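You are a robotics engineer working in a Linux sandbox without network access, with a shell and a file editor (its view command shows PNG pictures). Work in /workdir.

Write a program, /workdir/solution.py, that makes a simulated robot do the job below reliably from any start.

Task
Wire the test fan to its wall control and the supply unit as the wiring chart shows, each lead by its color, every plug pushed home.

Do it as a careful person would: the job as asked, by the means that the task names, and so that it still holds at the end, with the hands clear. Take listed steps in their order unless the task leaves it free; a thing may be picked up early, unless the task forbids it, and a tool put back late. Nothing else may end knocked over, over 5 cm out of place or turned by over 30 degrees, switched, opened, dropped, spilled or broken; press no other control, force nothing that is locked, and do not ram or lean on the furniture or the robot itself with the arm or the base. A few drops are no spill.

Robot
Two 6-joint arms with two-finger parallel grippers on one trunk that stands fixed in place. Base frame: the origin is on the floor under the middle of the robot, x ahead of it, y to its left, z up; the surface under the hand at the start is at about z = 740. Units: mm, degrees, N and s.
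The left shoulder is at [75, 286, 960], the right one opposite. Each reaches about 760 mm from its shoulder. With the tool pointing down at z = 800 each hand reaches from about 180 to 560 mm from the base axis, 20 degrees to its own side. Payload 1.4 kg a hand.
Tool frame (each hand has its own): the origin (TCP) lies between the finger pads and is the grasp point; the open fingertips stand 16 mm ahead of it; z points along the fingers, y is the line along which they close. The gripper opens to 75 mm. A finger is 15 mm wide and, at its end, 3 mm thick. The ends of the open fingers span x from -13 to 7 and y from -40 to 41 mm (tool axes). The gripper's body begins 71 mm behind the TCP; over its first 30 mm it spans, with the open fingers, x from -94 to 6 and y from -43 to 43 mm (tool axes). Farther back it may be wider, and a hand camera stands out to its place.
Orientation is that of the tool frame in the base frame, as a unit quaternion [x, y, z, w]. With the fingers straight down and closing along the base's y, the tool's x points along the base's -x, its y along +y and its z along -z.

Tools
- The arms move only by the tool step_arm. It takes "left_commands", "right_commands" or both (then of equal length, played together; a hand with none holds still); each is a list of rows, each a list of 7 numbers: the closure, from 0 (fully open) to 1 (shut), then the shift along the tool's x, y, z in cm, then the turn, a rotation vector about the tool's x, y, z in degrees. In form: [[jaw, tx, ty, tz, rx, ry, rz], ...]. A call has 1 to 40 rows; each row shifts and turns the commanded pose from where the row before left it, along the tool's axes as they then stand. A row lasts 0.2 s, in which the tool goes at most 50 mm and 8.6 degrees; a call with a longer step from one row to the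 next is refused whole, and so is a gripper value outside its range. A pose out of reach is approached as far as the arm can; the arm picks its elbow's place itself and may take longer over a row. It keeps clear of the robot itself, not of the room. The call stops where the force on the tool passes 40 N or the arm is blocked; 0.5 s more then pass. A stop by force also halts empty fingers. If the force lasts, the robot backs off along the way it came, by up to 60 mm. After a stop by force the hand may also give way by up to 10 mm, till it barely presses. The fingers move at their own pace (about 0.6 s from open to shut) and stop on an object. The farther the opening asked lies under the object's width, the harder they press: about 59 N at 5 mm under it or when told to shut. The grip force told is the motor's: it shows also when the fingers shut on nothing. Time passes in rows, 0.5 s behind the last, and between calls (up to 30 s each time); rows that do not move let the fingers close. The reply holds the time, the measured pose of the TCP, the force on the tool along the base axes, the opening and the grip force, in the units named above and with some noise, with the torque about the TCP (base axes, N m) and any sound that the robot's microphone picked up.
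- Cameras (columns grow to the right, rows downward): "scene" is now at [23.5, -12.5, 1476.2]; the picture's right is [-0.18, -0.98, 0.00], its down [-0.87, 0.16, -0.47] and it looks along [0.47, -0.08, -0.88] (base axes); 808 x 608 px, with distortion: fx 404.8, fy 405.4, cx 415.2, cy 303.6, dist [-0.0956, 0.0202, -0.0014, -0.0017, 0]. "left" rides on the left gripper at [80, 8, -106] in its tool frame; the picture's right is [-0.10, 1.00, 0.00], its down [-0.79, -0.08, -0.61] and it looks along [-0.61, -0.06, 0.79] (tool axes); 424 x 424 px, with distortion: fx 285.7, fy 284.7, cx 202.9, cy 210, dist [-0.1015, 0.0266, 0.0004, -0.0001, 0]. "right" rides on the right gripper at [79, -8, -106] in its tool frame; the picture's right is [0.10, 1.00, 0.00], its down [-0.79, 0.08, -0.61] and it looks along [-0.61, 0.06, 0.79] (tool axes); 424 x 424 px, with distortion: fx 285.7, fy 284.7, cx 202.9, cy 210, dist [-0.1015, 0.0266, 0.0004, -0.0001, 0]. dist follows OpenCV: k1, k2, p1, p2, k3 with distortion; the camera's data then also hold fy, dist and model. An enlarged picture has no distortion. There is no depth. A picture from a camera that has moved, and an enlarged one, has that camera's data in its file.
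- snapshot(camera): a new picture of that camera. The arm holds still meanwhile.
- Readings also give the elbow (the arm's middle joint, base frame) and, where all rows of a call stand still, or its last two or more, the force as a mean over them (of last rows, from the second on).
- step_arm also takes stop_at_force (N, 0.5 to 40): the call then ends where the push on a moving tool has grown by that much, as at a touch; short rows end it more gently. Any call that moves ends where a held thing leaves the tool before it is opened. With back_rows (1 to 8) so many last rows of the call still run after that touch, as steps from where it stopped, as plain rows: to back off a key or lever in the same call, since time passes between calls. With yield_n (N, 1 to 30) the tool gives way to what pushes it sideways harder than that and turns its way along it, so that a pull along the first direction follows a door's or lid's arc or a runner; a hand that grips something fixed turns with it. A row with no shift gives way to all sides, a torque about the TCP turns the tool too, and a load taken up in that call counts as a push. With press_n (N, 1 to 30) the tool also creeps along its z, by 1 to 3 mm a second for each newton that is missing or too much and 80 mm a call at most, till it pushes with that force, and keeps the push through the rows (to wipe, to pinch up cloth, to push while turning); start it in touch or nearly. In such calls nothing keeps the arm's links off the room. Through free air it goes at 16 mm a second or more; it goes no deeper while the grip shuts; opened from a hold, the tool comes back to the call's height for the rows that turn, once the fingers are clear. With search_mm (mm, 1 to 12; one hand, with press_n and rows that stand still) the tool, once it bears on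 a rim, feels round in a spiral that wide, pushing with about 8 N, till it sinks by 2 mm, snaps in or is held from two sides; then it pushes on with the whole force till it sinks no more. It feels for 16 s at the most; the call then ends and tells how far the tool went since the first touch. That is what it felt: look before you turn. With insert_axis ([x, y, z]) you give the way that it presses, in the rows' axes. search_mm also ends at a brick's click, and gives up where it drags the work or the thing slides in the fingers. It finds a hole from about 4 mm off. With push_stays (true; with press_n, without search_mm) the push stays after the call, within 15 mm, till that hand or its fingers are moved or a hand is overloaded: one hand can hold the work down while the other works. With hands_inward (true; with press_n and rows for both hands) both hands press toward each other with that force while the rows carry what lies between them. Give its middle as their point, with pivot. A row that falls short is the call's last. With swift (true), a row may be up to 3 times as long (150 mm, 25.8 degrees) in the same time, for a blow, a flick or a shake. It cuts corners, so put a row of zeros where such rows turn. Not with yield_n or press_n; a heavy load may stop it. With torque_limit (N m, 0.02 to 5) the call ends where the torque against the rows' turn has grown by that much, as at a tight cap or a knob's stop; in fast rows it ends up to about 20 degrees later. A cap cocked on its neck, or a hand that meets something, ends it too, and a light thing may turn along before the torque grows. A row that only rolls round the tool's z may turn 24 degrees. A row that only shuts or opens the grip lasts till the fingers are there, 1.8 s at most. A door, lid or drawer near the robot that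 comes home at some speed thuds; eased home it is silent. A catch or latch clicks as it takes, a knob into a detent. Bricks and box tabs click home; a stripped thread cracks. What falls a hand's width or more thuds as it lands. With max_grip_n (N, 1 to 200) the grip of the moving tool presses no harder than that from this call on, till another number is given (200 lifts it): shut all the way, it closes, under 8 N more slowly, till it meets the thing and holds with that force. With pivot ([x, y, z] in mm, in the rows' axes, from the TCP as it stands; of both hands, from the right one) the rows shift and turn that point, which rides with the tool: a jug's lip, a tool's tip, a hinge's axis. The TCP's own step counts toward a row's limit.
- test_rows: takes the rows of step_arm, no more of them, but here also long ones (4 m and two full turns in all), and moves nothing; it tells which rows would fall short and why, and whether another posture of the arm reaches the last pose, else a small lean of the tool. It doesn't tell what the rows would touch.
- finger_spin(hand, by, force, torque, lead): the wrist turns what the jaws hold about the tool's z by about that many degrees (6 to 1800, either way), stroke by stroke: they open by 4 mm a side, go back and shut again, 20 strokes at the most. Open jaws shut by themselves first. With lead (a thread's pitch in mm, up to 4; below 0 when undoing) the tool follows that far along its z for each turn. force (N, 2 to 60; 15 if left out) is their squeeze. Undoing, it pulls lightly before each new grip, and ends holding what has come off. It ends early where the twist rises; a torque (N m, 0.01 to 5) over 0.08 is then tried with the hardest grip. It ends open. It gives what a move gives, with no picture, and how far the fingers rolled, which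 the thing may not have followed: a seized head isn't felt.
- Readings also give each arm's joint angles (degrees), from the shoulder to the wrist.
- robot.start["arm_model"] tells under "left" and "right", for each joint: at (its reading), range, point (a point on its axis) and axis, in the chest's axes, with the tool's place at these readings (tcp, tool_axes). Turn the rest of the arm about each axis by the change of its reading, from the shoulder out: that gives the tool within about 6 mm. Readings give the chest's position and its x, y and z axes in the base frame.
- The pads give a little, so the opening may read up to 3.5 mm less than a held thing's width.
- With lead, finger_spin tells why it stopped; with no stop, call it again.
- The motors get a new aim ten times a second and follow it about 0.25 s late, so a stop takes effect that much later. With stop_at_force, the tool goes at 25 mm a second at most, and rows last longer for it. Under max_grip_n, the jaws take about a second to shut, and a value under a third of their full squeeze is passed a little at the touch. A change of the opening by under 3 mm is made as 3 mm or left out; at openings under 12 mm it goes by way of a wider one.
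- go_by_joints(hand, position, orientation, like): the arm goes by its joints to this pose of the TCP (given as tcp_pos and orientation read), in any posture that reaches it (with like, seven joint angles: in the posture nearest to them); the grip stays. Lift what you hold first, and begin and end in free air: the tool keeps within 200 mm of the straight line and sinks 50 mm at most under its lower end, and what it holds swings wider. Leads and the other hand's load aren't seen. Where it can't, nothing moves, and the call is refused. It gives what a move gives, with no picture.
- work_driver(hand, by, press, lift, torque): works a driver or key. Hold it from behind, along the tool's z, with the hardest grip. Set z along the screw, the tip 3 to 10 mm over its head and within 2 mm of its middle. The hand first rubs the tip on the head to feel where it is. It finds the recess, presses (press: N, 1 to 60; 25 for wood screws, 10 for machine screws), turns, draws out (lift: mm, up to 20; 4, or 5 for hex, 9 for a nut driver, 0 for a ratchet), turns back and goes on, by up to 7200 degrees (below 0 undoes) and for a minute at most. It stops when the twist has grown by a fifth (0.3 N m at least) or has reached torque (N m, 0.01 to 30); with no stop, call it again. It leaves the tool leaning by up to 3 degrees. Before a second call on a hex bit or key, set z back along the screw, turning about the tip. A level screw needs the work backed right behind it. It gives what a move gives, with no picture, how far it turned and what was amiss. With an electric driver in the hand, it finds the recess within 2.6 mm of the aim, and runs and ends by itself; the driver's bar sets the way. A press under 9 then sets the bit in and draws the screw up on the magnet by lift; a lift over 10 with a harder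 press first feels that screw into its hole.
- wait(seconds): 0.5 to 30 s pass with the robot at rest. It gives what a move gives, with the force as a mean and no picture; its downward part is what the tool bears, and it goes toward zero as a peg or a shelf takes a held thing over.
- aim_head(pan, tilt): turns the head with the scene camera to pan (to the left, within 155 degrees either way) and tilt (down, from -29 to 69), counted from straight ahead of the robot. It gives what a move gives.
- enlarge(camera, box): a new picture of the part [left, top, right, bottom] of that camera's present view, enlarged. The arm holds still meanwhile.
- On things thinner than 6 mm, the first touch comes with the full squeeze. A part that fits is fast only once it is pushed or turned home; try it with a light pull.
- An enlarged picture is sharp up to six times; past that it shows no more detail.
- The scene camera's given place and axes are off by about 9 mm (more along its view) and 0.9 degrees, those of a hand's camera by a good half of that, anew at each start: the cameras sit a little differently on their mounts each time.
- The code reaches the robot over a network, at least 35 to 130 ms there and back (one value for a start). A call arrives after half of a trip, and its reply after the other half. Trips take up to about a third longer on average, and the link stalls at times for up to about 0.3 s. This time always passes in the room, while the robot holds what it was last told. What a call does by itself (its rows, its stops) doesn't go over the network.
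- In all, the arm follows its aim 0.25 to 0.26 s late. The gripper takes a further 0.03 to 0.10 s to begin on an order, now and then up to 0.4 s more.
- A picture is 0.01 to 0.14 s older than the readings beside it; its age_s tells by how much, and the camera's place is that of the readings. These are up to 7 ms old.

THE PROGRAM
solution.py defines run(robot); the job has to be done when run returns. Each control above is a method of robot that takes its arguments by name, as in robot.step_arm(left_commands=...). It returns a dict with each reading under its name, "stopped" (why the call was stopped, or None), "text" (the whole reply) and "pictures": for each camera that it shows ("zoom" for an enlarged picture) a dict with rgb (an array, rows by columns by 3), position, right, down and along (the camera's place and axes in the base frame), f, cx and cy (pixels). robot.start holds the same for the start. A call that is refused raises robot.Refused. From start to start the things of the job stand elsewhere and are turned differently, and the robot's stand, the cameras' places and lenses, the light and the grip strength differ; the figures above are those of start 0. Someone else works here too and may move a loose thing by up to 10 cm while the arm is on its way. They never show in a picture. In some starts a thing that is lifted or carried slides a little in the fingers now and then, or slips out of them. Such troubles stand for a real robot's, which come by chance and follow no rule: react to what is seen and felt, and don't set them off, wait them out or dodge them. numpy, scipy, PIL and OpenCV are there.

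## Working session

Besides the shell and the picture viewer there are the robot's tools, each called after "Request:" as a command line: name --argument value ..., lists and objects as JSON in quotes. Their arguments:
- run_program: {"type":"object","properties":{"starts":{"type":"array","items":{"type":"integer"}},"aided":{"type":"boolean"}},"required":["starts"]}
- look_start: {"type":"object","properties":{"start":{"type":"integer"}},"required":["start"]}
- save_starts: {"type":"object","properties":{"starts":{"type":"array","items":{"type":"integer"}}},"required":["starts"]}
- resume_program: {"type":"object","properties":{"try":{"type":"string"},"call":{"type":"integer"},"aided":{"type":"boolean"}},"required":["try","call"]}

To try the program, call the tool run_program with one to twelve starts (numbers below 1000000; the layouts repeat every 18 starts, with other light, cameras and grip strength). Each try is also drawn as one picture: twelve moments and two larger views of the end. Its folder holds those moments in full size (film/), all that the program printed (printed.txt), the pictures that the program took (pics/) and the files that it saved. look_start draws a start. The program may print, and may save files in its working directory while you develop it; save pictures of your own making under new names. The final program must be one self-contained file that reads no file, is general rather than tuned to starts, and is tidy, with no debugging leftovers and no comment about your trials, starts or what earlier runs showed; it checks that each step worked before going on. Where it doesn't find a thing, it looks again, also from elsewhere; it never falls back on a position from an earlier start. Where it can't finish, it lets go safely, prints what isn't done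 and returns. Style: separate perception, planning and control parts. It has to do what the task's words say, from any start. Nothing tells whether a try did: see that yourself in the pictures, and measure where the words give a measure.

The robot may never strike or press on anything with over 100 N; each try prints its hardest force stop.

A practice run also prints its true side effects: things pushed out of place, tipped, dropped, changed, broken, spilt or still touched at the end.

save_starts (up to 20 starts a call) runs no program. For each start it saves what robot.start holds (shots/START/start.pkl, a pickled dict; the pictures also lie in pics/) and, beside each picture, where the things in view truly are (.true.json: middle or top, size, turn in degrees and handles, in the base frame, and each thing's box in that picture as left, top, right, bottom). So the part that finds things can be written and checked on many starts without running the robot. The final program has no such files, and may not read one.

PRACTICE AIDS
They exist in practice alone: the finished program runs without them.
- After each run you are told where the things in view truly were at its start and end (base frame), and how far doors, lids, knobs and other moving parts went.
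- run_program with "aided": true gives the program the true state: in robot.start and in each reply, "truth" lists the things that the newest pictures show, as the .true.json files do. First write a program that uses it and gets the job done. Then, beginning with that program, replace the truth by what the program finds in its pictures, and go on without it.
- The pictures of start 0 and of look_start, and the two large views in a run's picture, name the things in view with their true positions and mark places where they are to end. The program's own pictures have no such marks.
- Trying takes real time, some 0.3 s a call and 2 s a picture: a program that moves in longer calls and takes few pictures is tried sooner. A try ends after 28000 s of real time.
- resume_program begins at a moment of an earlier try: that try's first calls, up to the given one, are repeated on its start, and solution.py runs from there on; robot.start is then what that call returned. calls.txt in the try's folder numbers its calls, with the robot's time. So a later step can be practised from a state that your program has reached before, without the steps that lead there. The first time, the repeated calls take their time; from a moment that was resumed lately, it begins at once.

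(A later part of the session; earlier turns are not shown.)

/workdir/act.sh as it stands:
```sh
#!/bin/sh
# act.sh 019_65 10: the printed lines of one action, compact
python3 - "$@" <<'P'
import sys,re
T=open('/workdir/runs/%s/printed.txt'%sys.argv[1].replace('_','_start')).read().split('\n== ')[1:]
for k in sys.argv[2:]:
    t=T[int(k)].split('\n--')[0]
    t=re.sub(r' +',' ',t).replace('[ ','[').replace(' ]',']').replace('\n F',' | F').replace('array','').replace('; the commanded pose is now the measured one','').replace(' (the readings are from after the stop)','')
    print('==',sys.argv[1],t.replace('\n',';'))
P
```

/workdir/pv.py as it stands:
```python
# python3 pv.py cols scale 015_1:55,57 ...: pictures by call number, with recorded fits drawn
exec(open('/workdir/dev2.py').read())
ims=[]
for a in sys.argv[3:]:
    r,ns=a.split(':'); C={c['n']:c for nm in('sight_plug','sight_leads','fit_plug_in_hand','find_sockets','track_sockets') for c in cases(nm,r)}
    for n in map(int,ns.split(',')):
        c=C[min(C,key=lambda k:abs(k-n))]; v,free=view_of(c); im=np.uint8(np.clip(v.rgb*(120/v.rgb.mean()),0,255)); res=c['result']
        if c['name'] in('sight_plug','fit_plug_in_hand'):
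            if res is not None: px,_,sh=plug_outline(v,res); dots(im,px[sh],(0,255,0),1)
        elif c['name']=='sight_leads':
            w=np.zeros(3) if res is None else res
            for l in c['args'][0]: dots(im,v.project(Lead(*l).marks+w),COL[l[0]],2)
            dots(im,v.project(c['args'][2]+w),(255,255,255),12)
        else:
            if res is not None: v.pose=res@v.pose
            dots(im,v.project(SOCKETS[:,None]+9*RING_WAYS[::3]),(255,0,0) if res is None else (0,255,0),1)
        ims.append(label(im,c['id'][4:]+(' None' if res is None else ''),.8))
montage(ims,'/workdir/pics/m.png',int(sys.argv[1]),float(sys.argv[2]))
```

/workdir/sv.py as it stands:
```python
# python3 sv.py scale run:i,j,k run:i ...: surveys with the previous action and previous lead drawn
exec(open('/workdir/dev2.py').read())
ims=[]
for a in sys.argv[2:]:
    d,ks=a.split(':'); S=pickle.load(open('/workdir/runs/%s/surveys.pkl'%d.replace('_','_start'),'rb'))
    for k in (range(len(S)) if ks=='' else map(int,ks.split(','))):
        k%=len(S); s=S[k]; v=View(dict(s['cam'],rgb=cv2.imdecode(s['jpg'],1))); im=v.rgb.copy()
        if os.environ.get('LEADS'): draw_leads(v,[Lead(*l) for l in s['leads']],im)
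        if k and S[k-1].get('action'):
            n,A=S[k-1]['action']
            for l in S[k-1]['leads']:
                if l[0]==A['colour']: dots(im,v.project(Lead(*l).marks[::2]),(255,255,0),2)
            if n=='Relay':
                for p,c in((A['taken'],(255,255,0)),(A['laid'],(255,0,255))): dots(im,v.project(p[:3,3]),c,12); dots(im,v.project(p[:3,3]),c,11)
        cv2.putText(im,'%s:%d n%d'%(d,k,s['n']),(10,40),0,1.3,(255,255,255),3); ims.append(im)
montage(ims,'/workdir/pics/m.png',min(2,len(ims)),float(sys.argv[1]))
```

Request:
run_program --starts '[127,145,113,114,115,116,117,119,121,122,123,125]' --aided true

```text
start 127: the program ran to its end; ended at 952 s after 920 calls; force stops 0; side effects: none; picture: runs/021_start127/film.png
truly, at the start (base frame, mm): green test lead middle [292.0, -128.0, 742.0]; green lead plug middle [264.0, 202.0, 746.0], turned -173.0 degrees; green lead plug middle [320.0, -458.0, 746.0], turned -170.0 degrees; white test lead middle [338.0, -72.0, 742.0]; white lead plug middle [314.0, 218.0, 746.0], turned -24.0 degrees; white lead plug middle [365.0, -362.0, 746.0], turned -168.0 degrees; red test lead middle [361.0, 69.0, 743.0]; red lead plug middle [449.0, 284.0, 746.0], turned 175.0 degrees; red lead plug middle [194.0, -78.0, 717.0], turned 9.0 degrees; black test lead middle [366.0, -203.0, 746.0]; black lead plug middle [256.0, -35.0, 752.0], turned -175.0 degrees; black lead plug middle [480.0, -369.0, 746.0], turned 34.0 degrees; blue test lead middle [435.0, -24.0, 744.0]; blue lead plug middle [365.0, 163.0, 746.0], turned -159.0 degrees; blue lead plug middle [463.0, -221.0, 746.0], turned 1.0 degrees; wiring chart middle [672.0, -12.0, 873.0], turned -91.0 degrees
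truly, at the end (base frame, mm): green test lead middle [358.0, -51.0, 758.0]; green lead plug middle [483.0, 185.0, 785.0], turned 91.0 degrees; green lead plug middle [483.0, -285.0, 785.0], turned 89.0 degrees; white test lead middle [365.0, -39.0, 756.0]; white lead plug middle [483.0, 145.0, 785.0], turned -92.0 degrees; white lead plug middle [483.0, -205.0, 785.0], turned -88.0 degrees; red test lead middle [372.0, -113.0, 761.0]; red lead plug middle [483.0, -25.0, 785.0], turned 92.0 degrees; red lead plug middle [483.0, -245.0, 785.0], turned -90.0 degrees; black test lead middle [380.0, 40.0, 764.0]; black lead plug middle [483.0, 105.0, 785.0], turned 91.0 degrees; black lead plug middle [483.0, 15.0, 785.0], turned -89.0 degrees; blue test lead middle [379.0, -109.0, 769.0]; blue lead plug middle [483.0, -65.0, 785.0], turned -90.0 degrees; blue lead plug middle [483.0, -165.0, 785.0], turned -91.0 degrees

start 145: the program ran to its end; ended at 925 s after 886 calls; force stops 0; side effects: none; picture: runs/021_start145/film.png
truly, at the start (base frame, mm): green test lead middle [292.0, -128.0, 742.0]; green lead plug middle [264.0, 202.0, 746.0], turned -173.0 degrees; green lead plug middle [320.0, -458.0, 746.0], turned -170.0 degrees; white test lead middle [338.0, -72.0, 742.0]; white lead plug middle [314.0, 218.0, 746.0], turned -24.0 degrees; white lead plug middle [365.0, -362.0, 746.0], turned -168.0 degrees; red test lead middle [361.0, 69.0, 743.0]; red lead plug middle [449.0, 284.0, 746.0], turned 175.0 degrees; red lead plug middle [194.0, -78.0, 717.0], turned 9.0 degrees; black test lead middle [366.0, -203.0, 746.0]; black lead plug middle [256.0, -35.0, 752.0], turned -175.0 degrees; black lead plug middle [480.0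, -369.0, 746.0], turned 34.0 degrees; blue test lead middle [435.0, -24.0, 744.0]; blue lead plug middle [365.0, 163.0, 746.0], turned -159.0 degrees; blue lead plug middle [463.0, -221.0, 746.0], turned 1.0 degrees; wiring chart middle [672.0, -12.0, 873.0], turned -91.0 degrees
truly, at the end (base frame, mm): green test lead middle [358.0, -55.0, 758.0]; green lead plug middle [483.0, 185.0, 785.0], turned 91.0 degrees; green lead plug middle [483.0, -285.0, 785.0], turned 89.0 degrees; white test lead middle [358.0, -36.0, 758.0]; white lead plug middle [483.0, 145.0, 785.0], turned -94.0 degrees; white lead plug middle [483.0, -205.0, 785.0], turned -90.0 degrees; red test lead middle [388.0, -90.0, 764.0]; red lead plug middle [483.0, -25.0, 785.0], turned 96.0 degrees; red lead plug middle [483.0, -245.0, 785.0], turned -90.0 degrees; black test lead middle [392.0, 18.0, 772.0]; black lead plug middle [483.0, 105.0, 785.0], turned 90.0 degrees; black lead plug middle [483.0, 15.0, 785.0], turned 91.0 degrees; blue test lead middle [380.0, -114.0, 762.0]; blue lead plug middle [483.0, -65.0, 785.0], turned -90.0 degrees; blue lead plug middle [483.0, -165.0, 785.0], turned -90.0 degrees

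start 113: the program ran to its end; ended at 907 s after 907 calls; force stops 2, the hardest at 40 N; side effects: none; picture: runs/021_start113/film.png
truly, at the start (base frame, mm): green test lead middle [413.0, 7.0, 742.0]; green lead plug middle [399.0, 335.0, 746.0], turned -179.0 degrees; green lead plug middle [438.0, -320.0, 746.0], turned -177.0 degrees; white test lead middle [367.0, 9.0, 742.0]; white lead plug middle [364.0, 300.0, 746.0], turned -160.0 degrees; white lead plug middle [372.0, -282.0, 746.0], turned -177.0 degrees; red test lead middle [422.0, 73.0, 746.0]; red lead plug middle [464.0, 311.0, 746.0], turned -7.0 degrees; red lead plug middle [393.0, -166.0, 746.0], turned 178.0 degrees; black test lead middle [473.0, -99.0, 743.0]; black lead plug middle [398.0, 87.0, 746.0], turned 78.0 degrees; black lead plug middle [530.0, -291.0, 746.0], turned 11.0 degrees; blue test lead middle [510.0, 118.0, 743.0]; blue lead plug middle [496.0, 319.0, 746.0], turned -168.0 degrees; blue lead plug middle [523.0, -82.0, 746.0], turned -2.0 degrees
truly, at the end (base frame, mm): green test lead middle [409.0, -1.0, 757.0]; green lead plug middle [533.0, 235.0, 785.0], turned 91.0 degrees; green lead plug middle [533.0, -235.0, 785.0], turned 89.0 degrees; white test lead middle [408.0, 21.0, 760.0]; white lead plug middle [533.0, 195.0, 785.0], turned 90.0 degrees; white lead plug middle [533.0, -155.0, 785.0], turned 89.0 degrees; red test lead middle [417.0, -76.0, 762.0]; red lead plug middle [533.0, 25.0, 785.0], turned 89.0 degrees; red lead plug middle [533.0, -195.0, 785.0], turned 90.0 degrees; black test lead middle [426.0, 105.0, 768.0]; black lead plug middle [533.0, 155.0, 785.0], turned 90.0 degrees; black lead plug middle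 [533.0, 65.0, 785.0], turned 90.0 degrees; blue test lead middle [427.0, -68.0, 763.0]; blue lead plug middle [533.0, -15.0, 785.0], turned -90.0 degrees; blue lead plug middle [533.0, -115.0, 785.0], turned -88.0 degrees

start 114: the program ran to its end; ended at 951 s after 896 calls; force stops 0; side effects: none; picture: runs/021_start114/film.png
truly, at the start (base frame, mm): green test lead middle [328.0, -42.0, 742.0]; green lead plug middle [283.0, 286.0, 746.0], turned -170.0 degrees; green lead plug middle [373.0, -369.0, 746.0], turned -169.0 degrees; white test lead middle [420.0, 37.0, 743.0]; white lead plug middle [389.0, 321.0, 746.0], turned 1.0 degrees; white lead plug middle [476.0, -246.0, 746.0], turned -179.0 degrees; red test lead middle [382.0, 18.0, 744.0]; red lead plug middle [354.0, 250.0, 746.0], turned -1.0 degrees; red lead plug middle [484.0, -193.0, 747.0], turned -174.0 degrees; black test lead middle [449.0, -25.0, 743.0]; black lead plug middle [479.0, 171.0, 746.0], turned -3.0 degrees; black lead plug middle [415.0, -221.0, 746.0], turned -7.0 degrees; blue test lead middle [433.0, 183.0, 745.0]; blue lead plug middle [471.0, 379.0, 746.0], turned 174.0 degrees; blue lead plug middle [352.0, 1.0, 746.0], turned -26.0 degrees; wiring chart middle [686.0, 6.0, 873.0], turned -86.0 degrees
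truly, at the end (base frame, mm): green test lead middle [363.0, 36.0, 759.0]; green lead plug middle [483.0, 285.0, 785.0], turned 90.0 degrees; green lead plug middle [483.0, -185.0, 785.0], turned 90.0 degrees; white test lead middle [367.0, 63.0, 758.0]; white lead plug middle [483.0, 245.0, 785.0], turned 90.0 degrees; white lead plug middle [483.0, -105.0, 785.0], turned 90.0 degrees; red test lead middle [372.0, -36.0, 761.0]; red lead plug middle [483.0, 75.0, 785.0], turned 90.0 degrees; red lead plug middle [483.0, -145.0, 785.0], turned -89.0 degrees; black test lead middle [388.0, 129.0, 762.0]; black lead plug middle [483.0, 205.0, 785.0], turned 90.0 degrees; black lead plug middle [483.0, 115.0, 785.0], turned 90.0 degrees; blue test lead middle [380.0, -2.0, 768.0]; blue lead plug middle [483.0, 35.0, 785.0], turned 90.0 degrees; blue lead plug middle [483.0, -65.0, 785.0], turned 91.0 degrees

start 115: the program ran to its end; ended at 799 s after 786 calls; force stops 1, the hardest at 40 N; side effects: none; picture: runs/021_start115/film.png
truly, at the start (base frame, mm): green test lead middle [335.0, -98.0, 742.0]; green lead plug middle [272.0, 224.0, 746.0], turned -167.0 degrees; green lead plug middle [406.0, -420.0, 746.0], turned -164.0 degrees; white test lead middle [359.0, -73.0, 743.0]; white lead plug middle [386.0, 214.0, 746.0], turned 173.0 degrees; white lead plug middle [311.0, -357.0, 746.0], turned -10.0 degrees; red test lead middle [333.0, 3.0, 744.0]; red lead plug middle [306.0, 239.0, 746.0], turned 15.0 degrees; red lead plug middle [353.0, -234.0, 746.0], turned -180.0 degrees; black test lead middle [402.0, -124.0, 746.0]; black lead plug middle [443.0, 70.0, 746.0], turned 175.0 degrees; black lead plug middle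 [308.0, -299.0, 746.0], turned -34.0 degrees; blue test lead middle [433.0, -99.0, 745.0]; blue lead plug middle [413.0, 101.0, 746.0], turned 4.0 degrees; blue lead plug middle [458.0, -299.0, 746.0], turned -172.0 degrees; wiring chart middle [697.0, 33.0, 873.0], turned -90.0 degrees
truly, at the end (base frame, mm): green test lead middle [363.0, -61.0, 758.0]; green lead plug middle [483.0, 185.0, 785.0], turned -90.0 degrees; green lead plug middle [483.0, -285.0, 785.0], turned 89.0 degrees; white test lead middle [363.0, -39.0, 759.0]; white lead plug middle [483.0, 145.0, 785.0], turned -93.0 degrees; white lead plug middle [483.0, -205.0, 785.0], turned -89.0 degrees; red test lead middle [370.0, -129.0, 762.0]; red lead plug middle [483.0, -25.0, 785.0], turned 90.0 degrees; red lead plug middle [483.0, -245.0, 785.0], turned 84.0 degrees; black test lead middle [377.0, 67.0, 765.0]; black lead plug middle [483.0, 105.0, 785.0], turned 90.0 degrees; black lead plug middle [483.0, 15.0, 785.0], turned 91.0 degrees; blue test lead middle [378.0, -94.0, 766.0]; blue lead plug middle [483.0, -65.0, 785.0], turned 91.0 degrees; blue lead plug middle [483.0, -165.0, 785.0], turned -87.0 degrees

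start 116: the program ran to its end; ended at 1083 s after 1108 calls; force stops 2, the hardest at 40 N; side effects: none; picture: runs/021_start116/film.png
truly, at the start (base frame, mm): green test lead middle [273.0, 60.0, 742.0]; green lead plug middle [269.0, 391.0, 746.0], turned -178.0 degrees; green lead plug middle [276.0, -271.0, 746.0], turned -176.0 degrees; white test lead middle [401.0, -35.0, 743.0]; white lead plug middle [389.0, 253.0, 746.0], turned 180.0 degrees; white lead plug middle [416.0, -322.0, 746.0], turned 8.0 degrees; red test lead middle [329.0, 80.0, 743.0]; red lead plug middle [309.0, 320.0, 746.0], turned -2.0 degrees; red lead plug middle [350.0, -160.0, 746.0], turned -161.0 degrees; black test lead middle [371.0, -74.0, 743.0]; black lead plug middle [363.0, 127.0, 746.0], turned -4.0 degrees; black lead plug middle [379.0, -275.0, 746.0], turned -4.0 degrees; blue test lead middle [435.0, -52.0, 744.0]; blue lead plug middle [477.0, 141.0, 746.0], turned 158.0 degrees; blue lead plug middle [436.0, -251.0, 746.0], turned 2.0 degrees
truly, at the end (base frame, mm): green test lead middle [359.0, -2.0, 757.0]; green lead plug middle [483.0, 235.0, 785.0], turned 90.0 degrees; green lead plug middle [483.0, -235.0, 785.0], turned 89.0 degrees; white test lead middle [367.0, 3.0, 759.0]; white lead plug middle [483.0, 195.0, 785.0], turned -91.0 degrees; white lead plug middle [483.0, -155.0, 785.0], turned -87.0 degrees; red test lead middle [370.0, -85.0, 761.0]; red lead plug middle [483.0, 25.0, 785.0], turned -92.0 degrees; red lead plug middle [483.0, -195.0, 785.0], turned -89.0 degrees; black test lead middle [384.0, 126.0, 768.0]; black lead plug middle [483.0, 65.0, 785.0], turned -98.0 degrees; black lead plug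 middle [483.0, 155.0, 785.0], turned -87.0 degrees; blue test lead middle [381.0, -60.0, 762.0]; blue lead plug middle [483.0, -15.0, 785.0], turned -93.0 degrees; blue lead plug middle [483.0, -115.0, 785.0], turned -89.0 degrees

start 117: the program ran to its end; ended at 973 s after 946 calls; force stops 3, the hardest at 40 N; side effects: none; picture: runs/021_start117/film.png
truly, at the start (base frame, mm): green test lead middle [371.0, -153.0, 743.0]; green lead plug middle [438.0, 161.0, 746.0], turned 7.0 degrees; green lead plug middle [330.0, -475.0, 746.0], turned -179.0 degrees; white test lead middle [389.0, -99.0, 742.0]; white lead plug middle [371.0, 190.0, 746.0], turned -163.0 degrees; white lead plug middle [409.0, -388.0, 746.0], turned -174.0 degrees; red test lead middle [511.0, 16.0, 743.0]; red lead plug middle [474.0, 254.0, 746.0], turned 7.0 degrees; red lead plug middle [536.0, -224.0, 746.0], turned -173.0 degrees; black test lead middle [494.0, -220.0, 743.0]; black lead plug middle [449.0, -24.0, 746.0], turned -163.0 degrees; blue test lead middle [487.0, -153.0, 746.0]; blue lead plug middle [384.0, 8.0, 747.0], turned -139.0 degrees; blue lead plug middle [513.0, -347.0, 746.0], turned 6.0 degrees
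truly, at the end (base frame, mm): green test lead middle [410.0, -99.0, 756.0]; green lead plug middle [533.0, 135.0, 785.0], turned -90.0 degrees; green lead plug middle [533.0, -334.0, 785.0], turned 88.0 degrees; white test lead middle [408.0, -80.0, 759.0]; white lead plug middle [533.0, 95.0, 785.0], turned -91.0 degrees; white lead plug middle [533.0, -255.0, 785.0], turned -89.0 degrees; red test lead middle [427.0, -157.0, 760.0]; red lead plug middle [533.0, -75.0, 785.0], turned -92.0 degrees; red lead plug middle [533.0, -295.0, 785.0], turned 90.0 degrees; black test lead middle [439.0, 38.0, 765.0]; black lead plug middle [533.0, -35.0, 785.0], turned 90.0 degrees; black lead plug middle [533.0, 55.0, 785.0], turned 90.0 degrees; blue test lead middle [430.0, -166.0, 764.0]; blue lead plug middle [532.0, -115.0, 785.0], turned -90.0 degrees; blue lead plug middle [533.0, -215.0, 785.0], turned -93.0 degrees

start 119: the program ran to its end; ended at 833 s after 848 calls; force stops 4, the hardest at 40 N; side effects: none; picture: runs/021_start119/film.png
truly, at the start (base frame, mm): green test lead middle [425.0, 55.0, 743.0]; green lead plug middle [429.0, 382.0, 746.0], turned -3.0 degrees; green lead plug middle [415.0, -270.0, 746.0], turned 172.0 degrees; white test lead middle [362.0, 37.0, 742.0]; white lead plug middle [359.0, 328.0, 746.0], turned -158.0 degrees; white lead plug middle [366.0, -254.0, 746.0], turned -177.0 degrees; red test lead middle [424.0, 56.0, 743.0]; red lead plug middle [444.0, 293.0, 746.0], turned -6.0 degrees; red lead plug middle [399.0, -180.0, 746.0], turned 0.0 degrees; black test lead middle [486.0, -7.0, 745.0]; black lead plug middle [453.0, 192.0, 746.0], turned 10.0 degrees; blue test lead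 middle [502.0, 0.0, 745.0]; blue lead plug middle [490.0, 198.0, 746.0], turned 13.0 degrees
truly, at the end (base frame, mm): green test lead middle [414.0, 49.0, 758.0]; green lead plug middle [533.0, 285.0, 785.0], turned -89.0 degrees; green lead plug middle [533.0, -185.0, 785.0], turned -90.0 degrees; white test lead middle [408.0, 66.0, 759.0]; white lead plug middle [533.0, 245.0, 785.0], turned 91.0 degrees; white lead plug middle [533.0, -105.0, 785.0], turned -90.0 degrees; red test lead middle [420.0, -29.0, 763.0]; red lead plug middle [533.0, 75.0, 785.0], turned -90.0 degrees; red lead plug middle [533.0, -145.0, 785.0], turned -89.0 degrees; black test lead middle [443.0, 120.0, 764.0]; black lead plug middle [533.0, 205.0, 785.0], turned 91.0 degrees; black lead plug middle [533.0, 115.0, 785.0], turned 90.0 degrees; blue test lead middle [430.0, -6.0, 767.0]; blue lead plug middle [533.0, 35.0, 785.0], turned 89.0 degrees; blue lead plug middle [533.0, -65.0, 785.0], turned 89.0 degrees

start 121: the program ran to its end; ended at 1108 s after 1094 calls; force stops 0; side effects: none; picture: runs/021_start121/film.png
truly, at the start (base frame, mm): green test lead middle [258.0, 56.0, 742.0]; green lead plug middle [258.0, 387.0, 746.0], turned -179.0 degrees; green lead plug middle [258.0, -275.0, 746.0], turned -168.0 degrees; white test lead middle [332.0, 98.0, 744.0]; white lead plug middle [332.0, 380.0, 746.0], turned -8.0 degrees; white lead plug middle [468.0, -111.0, 747.0], turned -119.0 degrees; red test lead middle [372.0, 197.0, 743.0]; red lead plug middle [395.0, 437.0, 746.0], turned -6.0 degrees; red lead plug middle [355.0, -43.0, 746.0], turned 180.0 degrees; black test lead middle [369.0, -17.0, 743.0]; black lead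 plug middle [388.0, 184.0, 746.0], turned -14.0 degrees; black lead plug middle [348.0, -217.0, 746.0], turned -23.0 degrees; blue test lead middle [451.0, 61.0, 743.0]; blue lead plug middle [463.0, 262.0, 746.0], turned 178.0 degrees; blue lead plug middle [440.0, -140.0, 746.0], turned -2.0 degrees; wiring chart middle [699.0, 112.0, 873.0], turned -100.0 degrees
truly, at the end (base frame, mm): green test lead middle [360.0, 47.0, 759.0]; green lead plug middle [483.0, 285.0, 785.0], turned 91.0 degrees; green lead plug middle [483.0, -185.0, 785.0], turned -90.0 degrees; white test lead middle [397.0, 43.0, 773.0]; white lead plug middle [483.0, 245.0, 785.0], turned 91.0 degrees; white lead plug middle [411.0, -110.0, 751.0], turned -28.0 degrees; red test lead middle [370.0, -29.0, 758.0]; red lead plug middle [483.0, 75.0, 785.0], turned -91.0 degrees; red lead plug middle [483.0, -145.0, 785.0], turned -89.0 degrees; black test lead middle [392.0, 126.0, 766.0]; black lead plug middle [483.0, 205.0, 785.0], turned 92.0 degrees; black lead plug middle [483.0, 115.0, 785.0], turned 90.0 degrees; blue test lead middle [379.0, -14.0, 761.0]; blue lead plug middle [483.0, 35.0, 785.0], turned 91.0 degrees; blue lead plug middle [483.0, -65.0, 785.0], turned 86.0 degrees

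start 122: the program ran to its end; ended at 1005 s after 949 calls; force stops 0; side effects: none; picture: runs/021_start122/film.png
truly, at the start (base frame, mm): green test lead middle [332.0, 56.0, 742.0]; green lead plug middle [326.0, 387.0, 746.0], turned -173.0 degrees; green lead plug middle [341.0, -274.0, 746.0], turned 177.0 degrees; white test lead middle [359.0, 39.0, 744.0]; white lead plug middle [424.0, 322.0, 746.0], turned 175.0 degrees; white lead plug middle [300.0, -242.0, 746.0], turned -1.0 degrees; red test lead middle [300.0, 79.0, 743.0]; red lead plug middle [295.0, 319.0, 746.0], turned -80.0 degrees; red lead plug middle [291.0, -162.0, 746.0], turned -164.0 degrees; black test lead middle [398.0, 3.0, 743.0]; black lead plug middle [350.0, 197.0, 746.0], turned 6.0 degrees; black lead plug middle [430.0, -195.0, 746.0], turned 3.0 degrees; blue test lead middle [395.0, 15.0, 744.0]; blue lead plug middle [427.0, 212.0, 746.0], turned 177.0 degrees; blue lead plug middle [352.0, -182.0, 746.0], turned -8.0 degrees; wiring chart middle [638.0, 44.0, 873.0], turned -94.0 degrees
truly, at the end (base frame, mm): green test lead middle [313.0, 56.0, 762.0]; green lead plug middle [433.0, 285.0, 785.0], turned 90.0 degrees; green lead plug middle [433.0, -185.0, 785.0], turned 90.0 degrees; white test lead middle [311.0, 63.0, 759.0]; white lead plug middle [433.0, 245.0, 785.0], turned 90.0 degrees; white lead plug middle [433.0, -105.0, 785.0], turned 89.0 degrees; red test lead middle [317.0, -36.0, 762.0]; red lead plug middle [433.0, 75.0, 785.0], turned -103.0 degrees; red lead plug middle [433.0, -145.0, 785.0], turned 88.0 degrees; black test lead middle [338.0, 154.0, 763.0]; black lead plug middle [433.0, 115.0, 785.0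], turned -94.0 degrees; black lead plug middle [433.0, 205.0, 785.0], turned 90.0 degrees; blue test lead middle [327.0, -10.0, 762.0]; blue lead plug middle [433.0, 35.0, 785.0], turned 91.0 degrees; blue lead plug middle [433.0, -65.0, 785.0], turned 85.0 degrees

start 123: the program ran to its end; ended at 968 s after 927 calls; force stops 3, the hardest at 42 N; side effects: none; picture: runs/021_start123/film.png
truly, at the start (base frame, mm): green test lead middle [338.0, -42.0, 742.0]; green lead plug middle [400.0, 282.0, 746.0], turned 170.0 degrees; green lead plug middle [274.0, -366.0, 746.0], turned 176.0 degrees; white test lead middle [308.0, 6.0, 743.0]; white lead plug middle [353.0, 290.0, 746.0], turned 178.0 degrees; white lead plug middle [326.0, -270.0, 746.0], turned 40.0 degrees; red test lead middle [418.0, -37.0, 745.0]; red lead plug middle [333.0, 184.0, 747.0], turned -149.0 degrees; red lead plug middle [461.0, -274.0, 746.0], turned 10.0 degrees; black test lead middle [393.0, -92.0, 743.0]; black lead plug middle [374.0, 108.0, 746.0], turned 4.0 degrees; black lead plug middle [415.0, -292.0, 746.0], turned -174.0 degrees; blue test lead middle [477.0, 104.0, 743.0]; blue lead plug middle [508.0, 302.0, 746.0], turned -163.0 degrees; blue lead plug middle [453.0, -96.0, 746.0], turned -128.0 degrees; wiring chart middle [677.0, -83.0, 873.0], turned -83.0 degrees
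truly, at the end (base frame, mm): green test lead middle [363.0, -48.0, 755.0]; green lead plug middle [483.0, 185.0, 785.0], turned 90.0 degrees; green lead plug middle [483.0, -284.0, 785.0], turned 89.0 degrees; white test lead middle [358.0, -30.0, 761.0]; white lead plug middle [483.0, 145.0, 785.0], turned -91.0 degrees; white lead plug middle [483.0, -205.0, 785.0], turned -90.0 degrees; red test lead middle [368.0, -141.0, 762.0]; red lead plug middle [483.0, -25.0, 785.0], turned 91.0 degrees; red lead plug middle [483.0, -245.0, 785.0], turned -90.0 degrees; black test lead middle [390.0, 92.0, 767.0]; black lead plug middle [483.0, 15.0, 785.0], turned -92.0 degrees; black lead plug middle [483.0, 105.0, 785.0], turned 87.0 degrees; blue test lead middle [416.0, -180.0, 774.0]; blue lead plug middle [483.0, -65.0, 785.0], turned 90.0 degrees; blue lead plug middle [483.0, -165.0, 784.0], turned -83.0 degrees

start 125: the program ran to its end; ended at 927 s after 942 calls; force stops 2, the hardest at 40 N; side effects: none; picture: runs/021_start125/film.png
truly, at the start (base frame, mm): green test lead middle [368.0, -71.0, 742.0]; green lead plug middle [333.0, 257.0, 746.0], turned -171.0 degrees; green lead plug middle [404.0, -399.0, 746.0], turned 3.0 degrees; white test lead middle [385.0, -54.0, 743.0]; white lead plug middle [380.0, 235.0, 746.0], turned -1.0 degrees; white lead plug middle [376.0, -342.0, 746.0], turned 177.0 degrees; red test lead middle [416.0, 29.0, 743.0]; red lead plug middle [424.0, 270.0, 746.0], turned -8.0 degrees; red lead plug middle [410.0, -212.0, 746.0], turned -167.0 degrees; black test lead middle [491.0, -150.0, 743.0]; black lead plug middle [531.0, 46.0, 746.0], turned -7.0 degrees; black lead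 plug middle [454.0, -345.0, 746.0], turned -5.0 degrees; blue test lead middle [475.0, -92.0, 743.0]; blue lead plug middle [453.0, 108.0, 746.0], turned -174.0 degrees; blue lead plug middle [498.0, -291.0, 746.0], turned 4.0 degrees
truly, at the end (base frame, mm): green test lead middle [408.0, -96.0, 758.0]; green lead plug middle [533.0, 135.0, 785.0], turned -90.0 degrees; green lead plug middle [533.0, -335.0, 785.0], turned 89.0 degrees; white test lead middle [409.0, -82.0, 760.0]; white lead plug middle [533.0, 95.0, 785.0], turned -91.0 degrees; white lead plug middle [533.0, -255.0, 785.0], turned -90.0 degrees; red test lead middle [475.0, -200.0, 767.0]; red lead plug middle [533.0, -75.0, 785.0], turned 91.0 degrees; red lead plug middle [533.0, -295.0, 785.0], turned 87.0 degrees; black test lead middle [444.0, 44.0, 763.0]; black lead plug middle [533.0, -35.0, 785.0], turned 90.0 degrees; black lead plug middle [533.0, 55.0, 785.0], turned 90.0 degrees; blue test lead middle [437.0, -193.0, 762.0]; blue lead plug middle [533.0, -115.0, 785.0], turned 91.0 degrees; blue lead plug middle [533.0, -215.0, 785.0], turned 90.0 degrees
```

```bash
cd /workdir; python3 sm.py 021 | cut -c1-1700
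```

```text
## 021_start113 | 0/31 ~r-blue | 1/61 l6 22N ok | 2/124 l5 <fingers didn't close on the blue plug alone> | 3/146 ~l-blue | 4/174 r5 15N 20N ok | 5/241 ~r-black | 6/270 ~r-black | 7/301 ~r-black | 8/329 r3 20N 22N ok | 9/401 r2 20N <right force on the tool passed its limit at 40 N (the readin> ok | 10/474 l4 15N 20N ok | 11/534 ~r-red | 12/560 l8 24N ok | 13/624 l1 12N 17N ok | 14/686 l7 18N <left force on the tool passed its limit at 40 N (the reading> ok | 15/746 r9 15N 20N ok | 16/824 l0 22N ok <All ten plugs are home>
## 021_start114 | 0/31 ~l-blue | 1/59 l5 15N 20N ok | 2/117 l6 15N 20N ok | 3/172 l3 20N 22N ok | 4/233 ~l-black | 5/262 ~l-black | 6/291 l2 18N 22N ok | 7/361 ~r-red | 8/389 r4 15N 20N ok | 9/446 ~l-red | 10/473 r8 18N 22N ok | 11/544 l1 12N 17N ok | 12/598 ~r-white <UNSEEN> | 13/611 ~r-white | 14/640 ~r-white | 15/668 l7 18N 22N ok | 16/725 r9 20N 22N ok | 17/804 ~l-green | 18/832 l0 24N ok <All ten plugs are home>
## 021_start115 | 0/31 r5 18N 22N ok | 1/90 r6 12N 17N ok | 2/149 ~r-black <right out of reach> | 3/180 r2 15N 20N ok | 4/238 l3 15N 20N ok | 5/302 ~r-red | 6/330 r4 15N 20N ok | 7/392 ~r-red | 8/418 l8 18N <left force on the tool passed its limit at 40 N (the reading> ok | 9/483 r7 15N 20N ok | 10/551 r1 <no plug shows between the fingers> | 11/570 ~l-white | 12/599 r1 20N 22N ok | 13/670 r0 18N 22N ok | 14/729 r9 15N 20N ok <All ten plugs are home>
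## 021_start116 | 0/31 ~l-blue | 1/60 r6 12N 17N ok | 2/121 r5 24N ok | 3/185 r3 15N 20N ok | 4/244 l2 <fingers don't get down beside the black plug> | 5/286 ~l-black | 6/313 ~r-black | 7/342 ~l-black | 8/370 ~r-black | 9/400 l2 <left force on the tool passed its limit at 40 N (the reading> NOT 3.0 | 10/490 ~l-black | 11/518 ~r-red | 12/548 l8 <left force on the tool passed its limit at 40 N (the reading> ok | 13/622 r4 22N ok | 14/709 r1 24N ok | 15/790 ~r-white | 16/822 l7 15N 20N ok | 17/879 l0 22N ok | 18/953 l9 18N 22N ok | 19/1010 r2 28N ok <All ten plugs are home>
## 021_start117 | 0/31 [black:362p?]~l-blue | 1/57 l6 18N <left force on the tool passed its limit at 40 N (the reading> ok | 2/125 ~l-blue | 3/152 r5 22N ok | 4/224 ~r-black | 5/255 r3 18N 22N ok | 6/313 r2 20N 22N ok | 7/377 ~l-red | 8/405 ~l-red <fingers missed the red lead> | 9/427 l4 18N <left force on the tool passed its limit at 40 N (the reading> ok | 10/488 [red:200S?]~r-red | 11/518 ~r-red <right held thing left the tool> | 12/549 ~r-red | 13/577 ~r-red | 14/605 r8 20N 22N ok | 15/665 r1 15N 20N ok | 16/739 r7 18N 22N ok | 17/797 ~l-green | 18/826 r0 20N <right force on the tool passed its limit at 40 N (the readin> ok | 19/889 r9 12N 17N ok <All ten plugs are home>
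## 021_start119 | 0/31 ~l-blue | 1/56 r6 22N ok | 2/123 ~l-blue | 3/149 r5 12N 17N ok | 4/198 r3 20N 22N ok | 5/274 ~l-black | 6/301 r2 20N <right force on the tool passed its limit at 40 N (the readin> ok | 7/364 l8 20N <left force on the tool passed its limit at 40 N (the reading> ok | 8/429 ~l-red | 9/456 r4 18N <right force on the tool passed its limit at 40 N (the readin> ok | 10/525 l7 <left force on the tool passed its limit at 40 N (the reading> NOT 7.2 | 11/598 [{7: 7.5}]Hr7 20N 22N ok | 12/633 l1 12N 17N ok | 13/686 l0 15N 20N ok | 14/747 ~r-green | 15/775 r9 18N 22N ok <All ten plugs are home>
## 021_start121 | 0/31 l6 12N 17N ok | 1/87 ~l-blue | 2/116 r5 20N 22N ok | 3/181 l3 20N 22N ok | 4/244 l2 15N 20N ok | 5/312 l4 22N ok | 6/375 l8 22N ok | 7/435 l1 15N 20N ok | 8/496 ~l-white | 9/525 ~r-white | 10/553 ~l-white | 11/580 r7 <UNSEEN> | 12/591 r7 <pin isn't in the hole> <right arm was blocked> NOT 3.5 | 13/726 r7 <UNSEEN> | 14/737 r7 <UNSEEN> | 15/748 r7 <UNSEEN> | 16/759 r7 <UNSEEN> | 17/770 ~r-green | 18/797 l9 18N 22N ok | 19/858 ~l-green | 20/887 l0 20N 22N ok | 21/951 r7 <UNSEEN> | 22/962 r7 <UNSEEN> | 23/973 r7 <UNSEEN> | 24/984 r7 <UNSEEN> | 25/995 r7 <UNSEEN> | 26/1006 r7 <UNSEEN> | 27/1017 ~r-white <UNSEEN> | 28/1029 r7 <UNSEEN> | 29/1040 r7 <UNSEEN> | 30/1051 r7 <UNSEEN> | 31/1062 r7 <UNSEEN> | 32/1073 r7 <UNSEEN> | 33/1084 r7 <UNSEEN>
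## 021_start122 | 0/31 ~l-blue | 1/59 l6 12N 17N ok | 2/116 ~r-blue | 3/142 r5 12N 17N ok | 4/214 ~r-black | 5/243 r3 22N ok | 6/308 l2 22N ok | 7/374 ~l-red | 8/401 r4 12N 17N ok | 9/456 ~r-red | 10/483 l8 15N 20N ok | 11/546 ~l-white | 12/575 ~r-white | 13/602 l7 18N 22N ok | 14/660 ~l-white | 15/688 l1 15N 20N ok | 16/748 ~r-green | 17/775 ~r-green | 18/803 l0 24N ok | 19/868 ~r-green | 20/895 r9 15N 20N ok <All ten plugs are home>
## 021_start123 | 0/31 ~l-blue | 1/61 ~r-blue | 2/89 l6 15N 20N ok | 3/154 r5 18N 22N ok | 4/213 ~l-black | 5/242 ~r-black | 6/270 r3 12N 17N ok | 7/325 r2 15N 20N ok | 8/382 ~r-red <right out of reach> <While parking: the right arm didn't get back: stopped (right> | 9/416 r8 15N 20N ok | 10/475 ~r-red | 11/504 r4 15N 20N ok | 12/561 r1 22N ok | 13/637 l7 <left force on the tool passed its limit at 40 N (the reading> NOT -3.1 | 14/735 [{7: 8.0}]Hr7 12N 17N ok | 15/762 l0 15N 20N ok | 16/826 ~r-green | 17/853 r9 20N 22N ok <All ten plugs are home>
## 021_start125 | 0/31 r5 18N 22N ok | 1/99 r6 18N 22N ok | 2/161 ~r-black | 3/192 r3 15N 20N ok | 4/250 r2 15N 20N ok | 5/319 ~r-red | 6/350 ~r-red | 7/377 r4 12N 17N ok | 8/441 [red:222S?]~r-red | 9/471 [red:267S?]~r-red | 10/501 [red:274S?]~r-red | 11/530 ~r-red | 12/559 r8 15N 20N ok | 13/626 r7 <right force on the tool passed its limit at 40 N (the readin> NOT 9.8 | 14/707 [{7: 5.0}]Hr7 9N 14N ok | 15/731 r1 15N 20N ok | 16/799 r0 18N <right force on the tool passed its limit at 40 N (the readin> ok | 17/867 r9 12N 17N ok <All ten plugs are home>
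## 021_start127 | 0/31 [red:406p?]~l-black | 1/60 [red:402p?]~l-red | 2/89 ~l-red | 3/119 l8 15N 20N ok | 4/178 ~l-red | 5/208 ~l-red | 6/238 ~l-red | 7/267 ~l-blue | 8/296 l6 18N 22N ok | 9/375 r5 15N 20N ok | 10/435 ~r-black | 11/464 r3 20N 22N ok | 12/526 r2 15N 20N ok | 13/587 l4 15N 20N ok | 14/653 r1 18N 22N ok | 15/714 r7 18N 22N ok | 16/774 r9 15N 20N ok | 17/840 ~l-green | 18/867 r0 12N 17N ok <All ten plugs are home>
## 021_start145 | 0/31 [red:406p?]~l-black | 1/58 [red:402p?]~l-red | 2/86 l8 20N 22N ok | 3/150 r4 24N ok | 4/223 ~l-blue | 5/251 r5 12N 17N ok | 6/304 ~r-blue | 7/333 r6 18N 22N ok | 8/399 ~r-black | 9/428 r3 18N 22N ok | 10/502 ~r-black | 11/531 r2 22N ok | 12/595 r1 15N 20N ok | 13/650 r7 18N 22N ok | 14/715 r9 20N 22N ok | 15/787 ~l-green | 16/816 r0 20N 22N ok <All ten plugs are home>
```

```bash
cd /workdir; ./act.sh 021_121 10 11 12 13 | fold -w 5000 | cut -c1-3500; LEADS=1 python3 sv.py 0.6 021_121:10,11,12,13
```

```text
== 021_121 553 t573 Relay left white at [-211. -319.] op 17 lean [0. 6.] by [54. -117.] yaw -75; 556 sight_leads [0. -1.5 0.]; 558 sight_leads [0. -1. 0.]; 564 touch z 2.0 lag -7.6; width 1.6; 565 learn 12 [0.9 5.1 -0.3] [0. 0. 0.]; gaps - -2.0 -2.0 -2.0 -2.0 -2.0 -2.0 - -2.0 -
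== 021_121 580 t609 PlugIn right white ->7 roll -30 from [-182. -377.] 90; 583 sight None;With the white lead: the white plug isn't where it was seen.; gaps - -2.0 -2.0 -2.0 -2.0 -2.0 -2.0 - -2.0 -
== 021_121 591 t624 PlugIn right white ->7 roll 40 from [-181. -377.] 90; 594 sight (([2., -1., 0.]), ([0., 0., -3.])); 596 sight (([-1.5, 0.4, 0.]), ([0., 0., 1.])); 601 touch z -0.3 lag -7.7; 602 in hand [0.8 4. 0.] [-0. 1.1 2.8]; width 10.6; 603 learn 4 [-1.7 -1.8 0.2] [0. 0. 0.]; 607 learn 0.5 [3.4 1.2 1.4] [0.1 -0. -0.2]; 608 in hand [12.4 1.4 3.1] [-0. 1.6 0.]; 610 in hand [10.1 1.3 4.4] [-0. 1.3 -0.2]; 611 d -17.7 [-0.7 0.7] rear [-1.3 4.4] lag 3; 613 d -12.7 [0.3 0.6] rear [-0.1 3.] lag 1; 615 d -9.8 [0.7 0.7] rear [0.3 2.5] lag 2; 617 d -6.7 [0.5 -0.3] rear [0.2 0.9] lag 2; 619 d -4.2 [1.1 -0.2] rear [1. 0.5] lag 2; 621 d -2.3 [0.3 -1.7] rear [0.3 -1.4] lag 2; 623 d -1.5 [0.3 -1.2] rear [0.3 -1.] lag 1; 625 d -0.5 [0.2 -0.4] rear [0.2 -0.5] lag 3; 627 d 2.1 [0.1 0.2] rear [0.2 -0.3] lag 2; 629 d 4.0 [-0.2 0.5] rear [0.1 -0.4] lag 2; 631 d 6.2 [-0.4 -0.2] rear [-0.1 -1.5] lag 3; 633 d 8.5 [-0.4 -0.1] rear [0.1 -1.9] lag 2; 635 d 10.3 [0.2 0.4] rear [0.9 -1.8] lag 3; 637 d 10.2 [-0.9 -2.3] rear [-0.3 -4.2] lag 5; 639 d 10.2 [-1. -2.4] rear [-0.4 -4.2] lag 5 | F [4.5 0.2 0.6] ; 641 d 5.0 [-0.9 -2.2] rear [-0.4 -3.1] lag 27 | F [4.5 0.5 1.1] ; 643 d 4.7 [-0.7 -1.4] rear [-0.3 -2.2] lag 32 | F [9. 0. 0.] ; 645 d 4.7 [-0.6 -1.4] rear [-0.3 -2.2] lag 52 | F [12. 0.1 0.9] ; 647 d 4.9 [-0.7 -1.3] rear [-0.4 -2.1] lag 71 | F [15. 0.3 1.8] ; 649 d 4.8 [-0.8 -1.3] rear [-0.4 -2.] lag 87;At socket 8: the pin isn't in the hole.; 652 track_sockets None; 652 d -1.4 [3.7 -7.3] rear [3.6 -5.9] lag 3; 657 learn 0.5 [4.3 -4.7 2.7] [-0.5 -0.5 -0.9]; 658 in hand [14.4 1.3 2.8] [0. 2.8 -0.4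]; 660 in hand [13.7 1.4 2.9] [0. 1.5 -0.7]; 661 track_sockets None; 661 d -18.6 [-2.1 -1.3] rear [-2.5 2.] lag 4; 663 d -11.7 [-0.7 2.4] rear [-1.1 3.8] lag 2; 665 d -8.7 [0.2 1.8] rear [0.1 2.5] lag 3; 667 d -4.4 [-0.1 0.3] rear [-0. 0.1] lag 2; 669 d -2.1 [0.3 0.1] rear [0.5 -0.5] lag 2; 671 d -0.1 [0.4 -0.2] rear [0.7 -1.3] lag 2; 673 d 1.9 [0.7 -0.4] rear [1.1 -1.9] lag 2; 675 d 4.0 [0.6 -0.8] rear [1.2 -2.8] lag 2; 677 d 5.4 [0.4 -1.7] rear [1. -3.8] lag 3; 679 d 5.9 [0.3 -1.4] rear [0.9 -3.6] lag 3; 681 d 7.7 [-0. -0.4] rear [0.7 -2.8] lag 3; 683 d 10.8 [0.8 1.4] rear [1.5 -1.8] lag 2; 685 d 11.0 [-0.7 -0.4] rear [0.2 -3.5] lag 2; 687 d 12.6 [-0.2 -0.2] rear [0.7 -3.6] lag 3; 689 d 13.8 [-0.7 -1.7] rear [0.3 -5.2] lag 4; 691 d 13.7 [-1.1 -1.9] rear [-0.1 -5.4] lag 5; 693 d 13.9 [-1.3 -2.5] rear [-0.2 -5.8] lag 5 | F [4.5 0.2 0.5] ; 695 d 4.8 [-1. -1.9] rear [-0.7 -3.2] lag 27 | F [4.5 0.3 0.5] ; 697 d 4.7 [-0.8 -1.] rear [-0.5 -2.2] lag 28 | F [9. 0. 0.] ; 699 d 4.7 [-0.8 -1.] rear [-0.7 -1.8] lag 52 | F [12. 0.3 0.7] ; 701 d 4.7 [-0.8 -1.1] rear [-0.6 -1.8] lag 69 | F [15. 0.5 1.3] ; 703 d 4.7 [-0.9 -1.] rear [-0.6 -1.5] lag 85 | F [18. 0.7 1.9] ; 705 d 4.7 [-0.9 -1.] rear [-0.7 -1.4] lag 98 | F [20. 1. 2.4] ; 707 d 4.7 [-1. -0.9] rear [-0.7 -1.4] lag 106;At socket 8: the right arm didn't get there: stopped in row 2 (right hand): the arm was blocked.; 711 d 4.1 [-5. 1.5] rear [-4.4 1.3] lag -2; LEFT 7 NOT snapped 3.5; gaps - -1.0 -2.0 -2.0 -2.0 -2.0 -2.0 - -2.0 -
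== 021_121 726 t726 PlugIn right white ->7 roll 0 from [-77. -384.] 70; 729 sight None;With the white lead: the white plug isn't where it was seen.; gaps - -2.0 -2.0 -2.0 -2.0 -2.0 -2.0 - -2.0 -
```

View /workdir/pics/m.png

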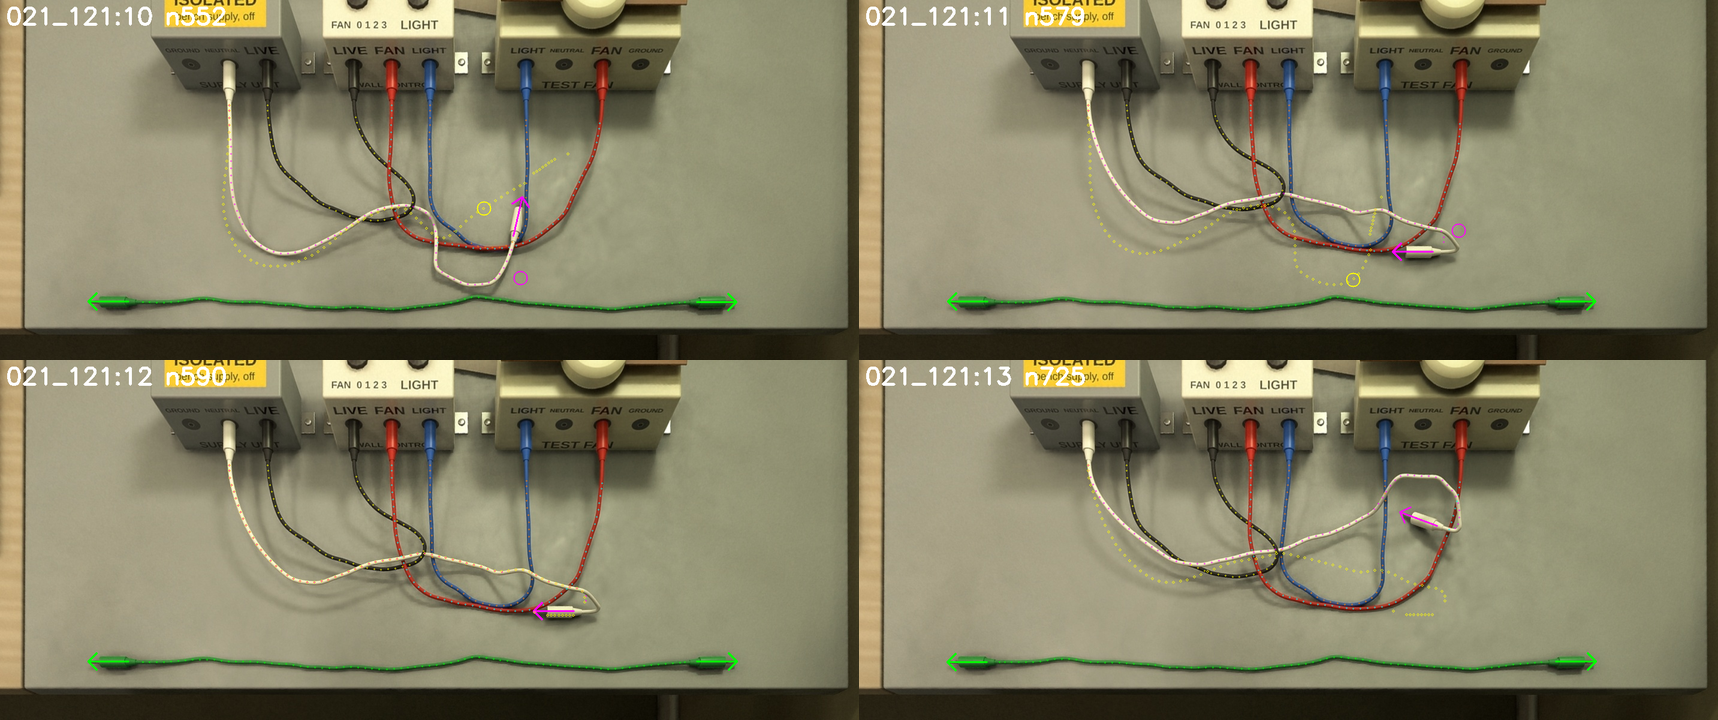

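```bash
cd /workdir; python3 pv.py 4 0.8 021_121:583,594,602,608,610,643,729,1020; grep -a "^== " runs/021_start121/printed.txt | sed -n '9,11p;28p'
```

```text
== 496 t505 Relay left white at [ -94. -294.] op 17 lean [-15.   0.] by [-102.   78.] yaw 25
== 525 t540 Relay right white at [-131. -308.] op 17 lean [0. 0.] by [-77. -41.] yaw -25
== 553 t573 Relay left white at [-211. -319.] op 17 lean [0. 6.] by [  54. -117.] yaw -75
== 1017 t1025 Relay right white at [ -83. -403.] op 24 lean [-14. -16.] by [-125.  160.] yaw -0
```

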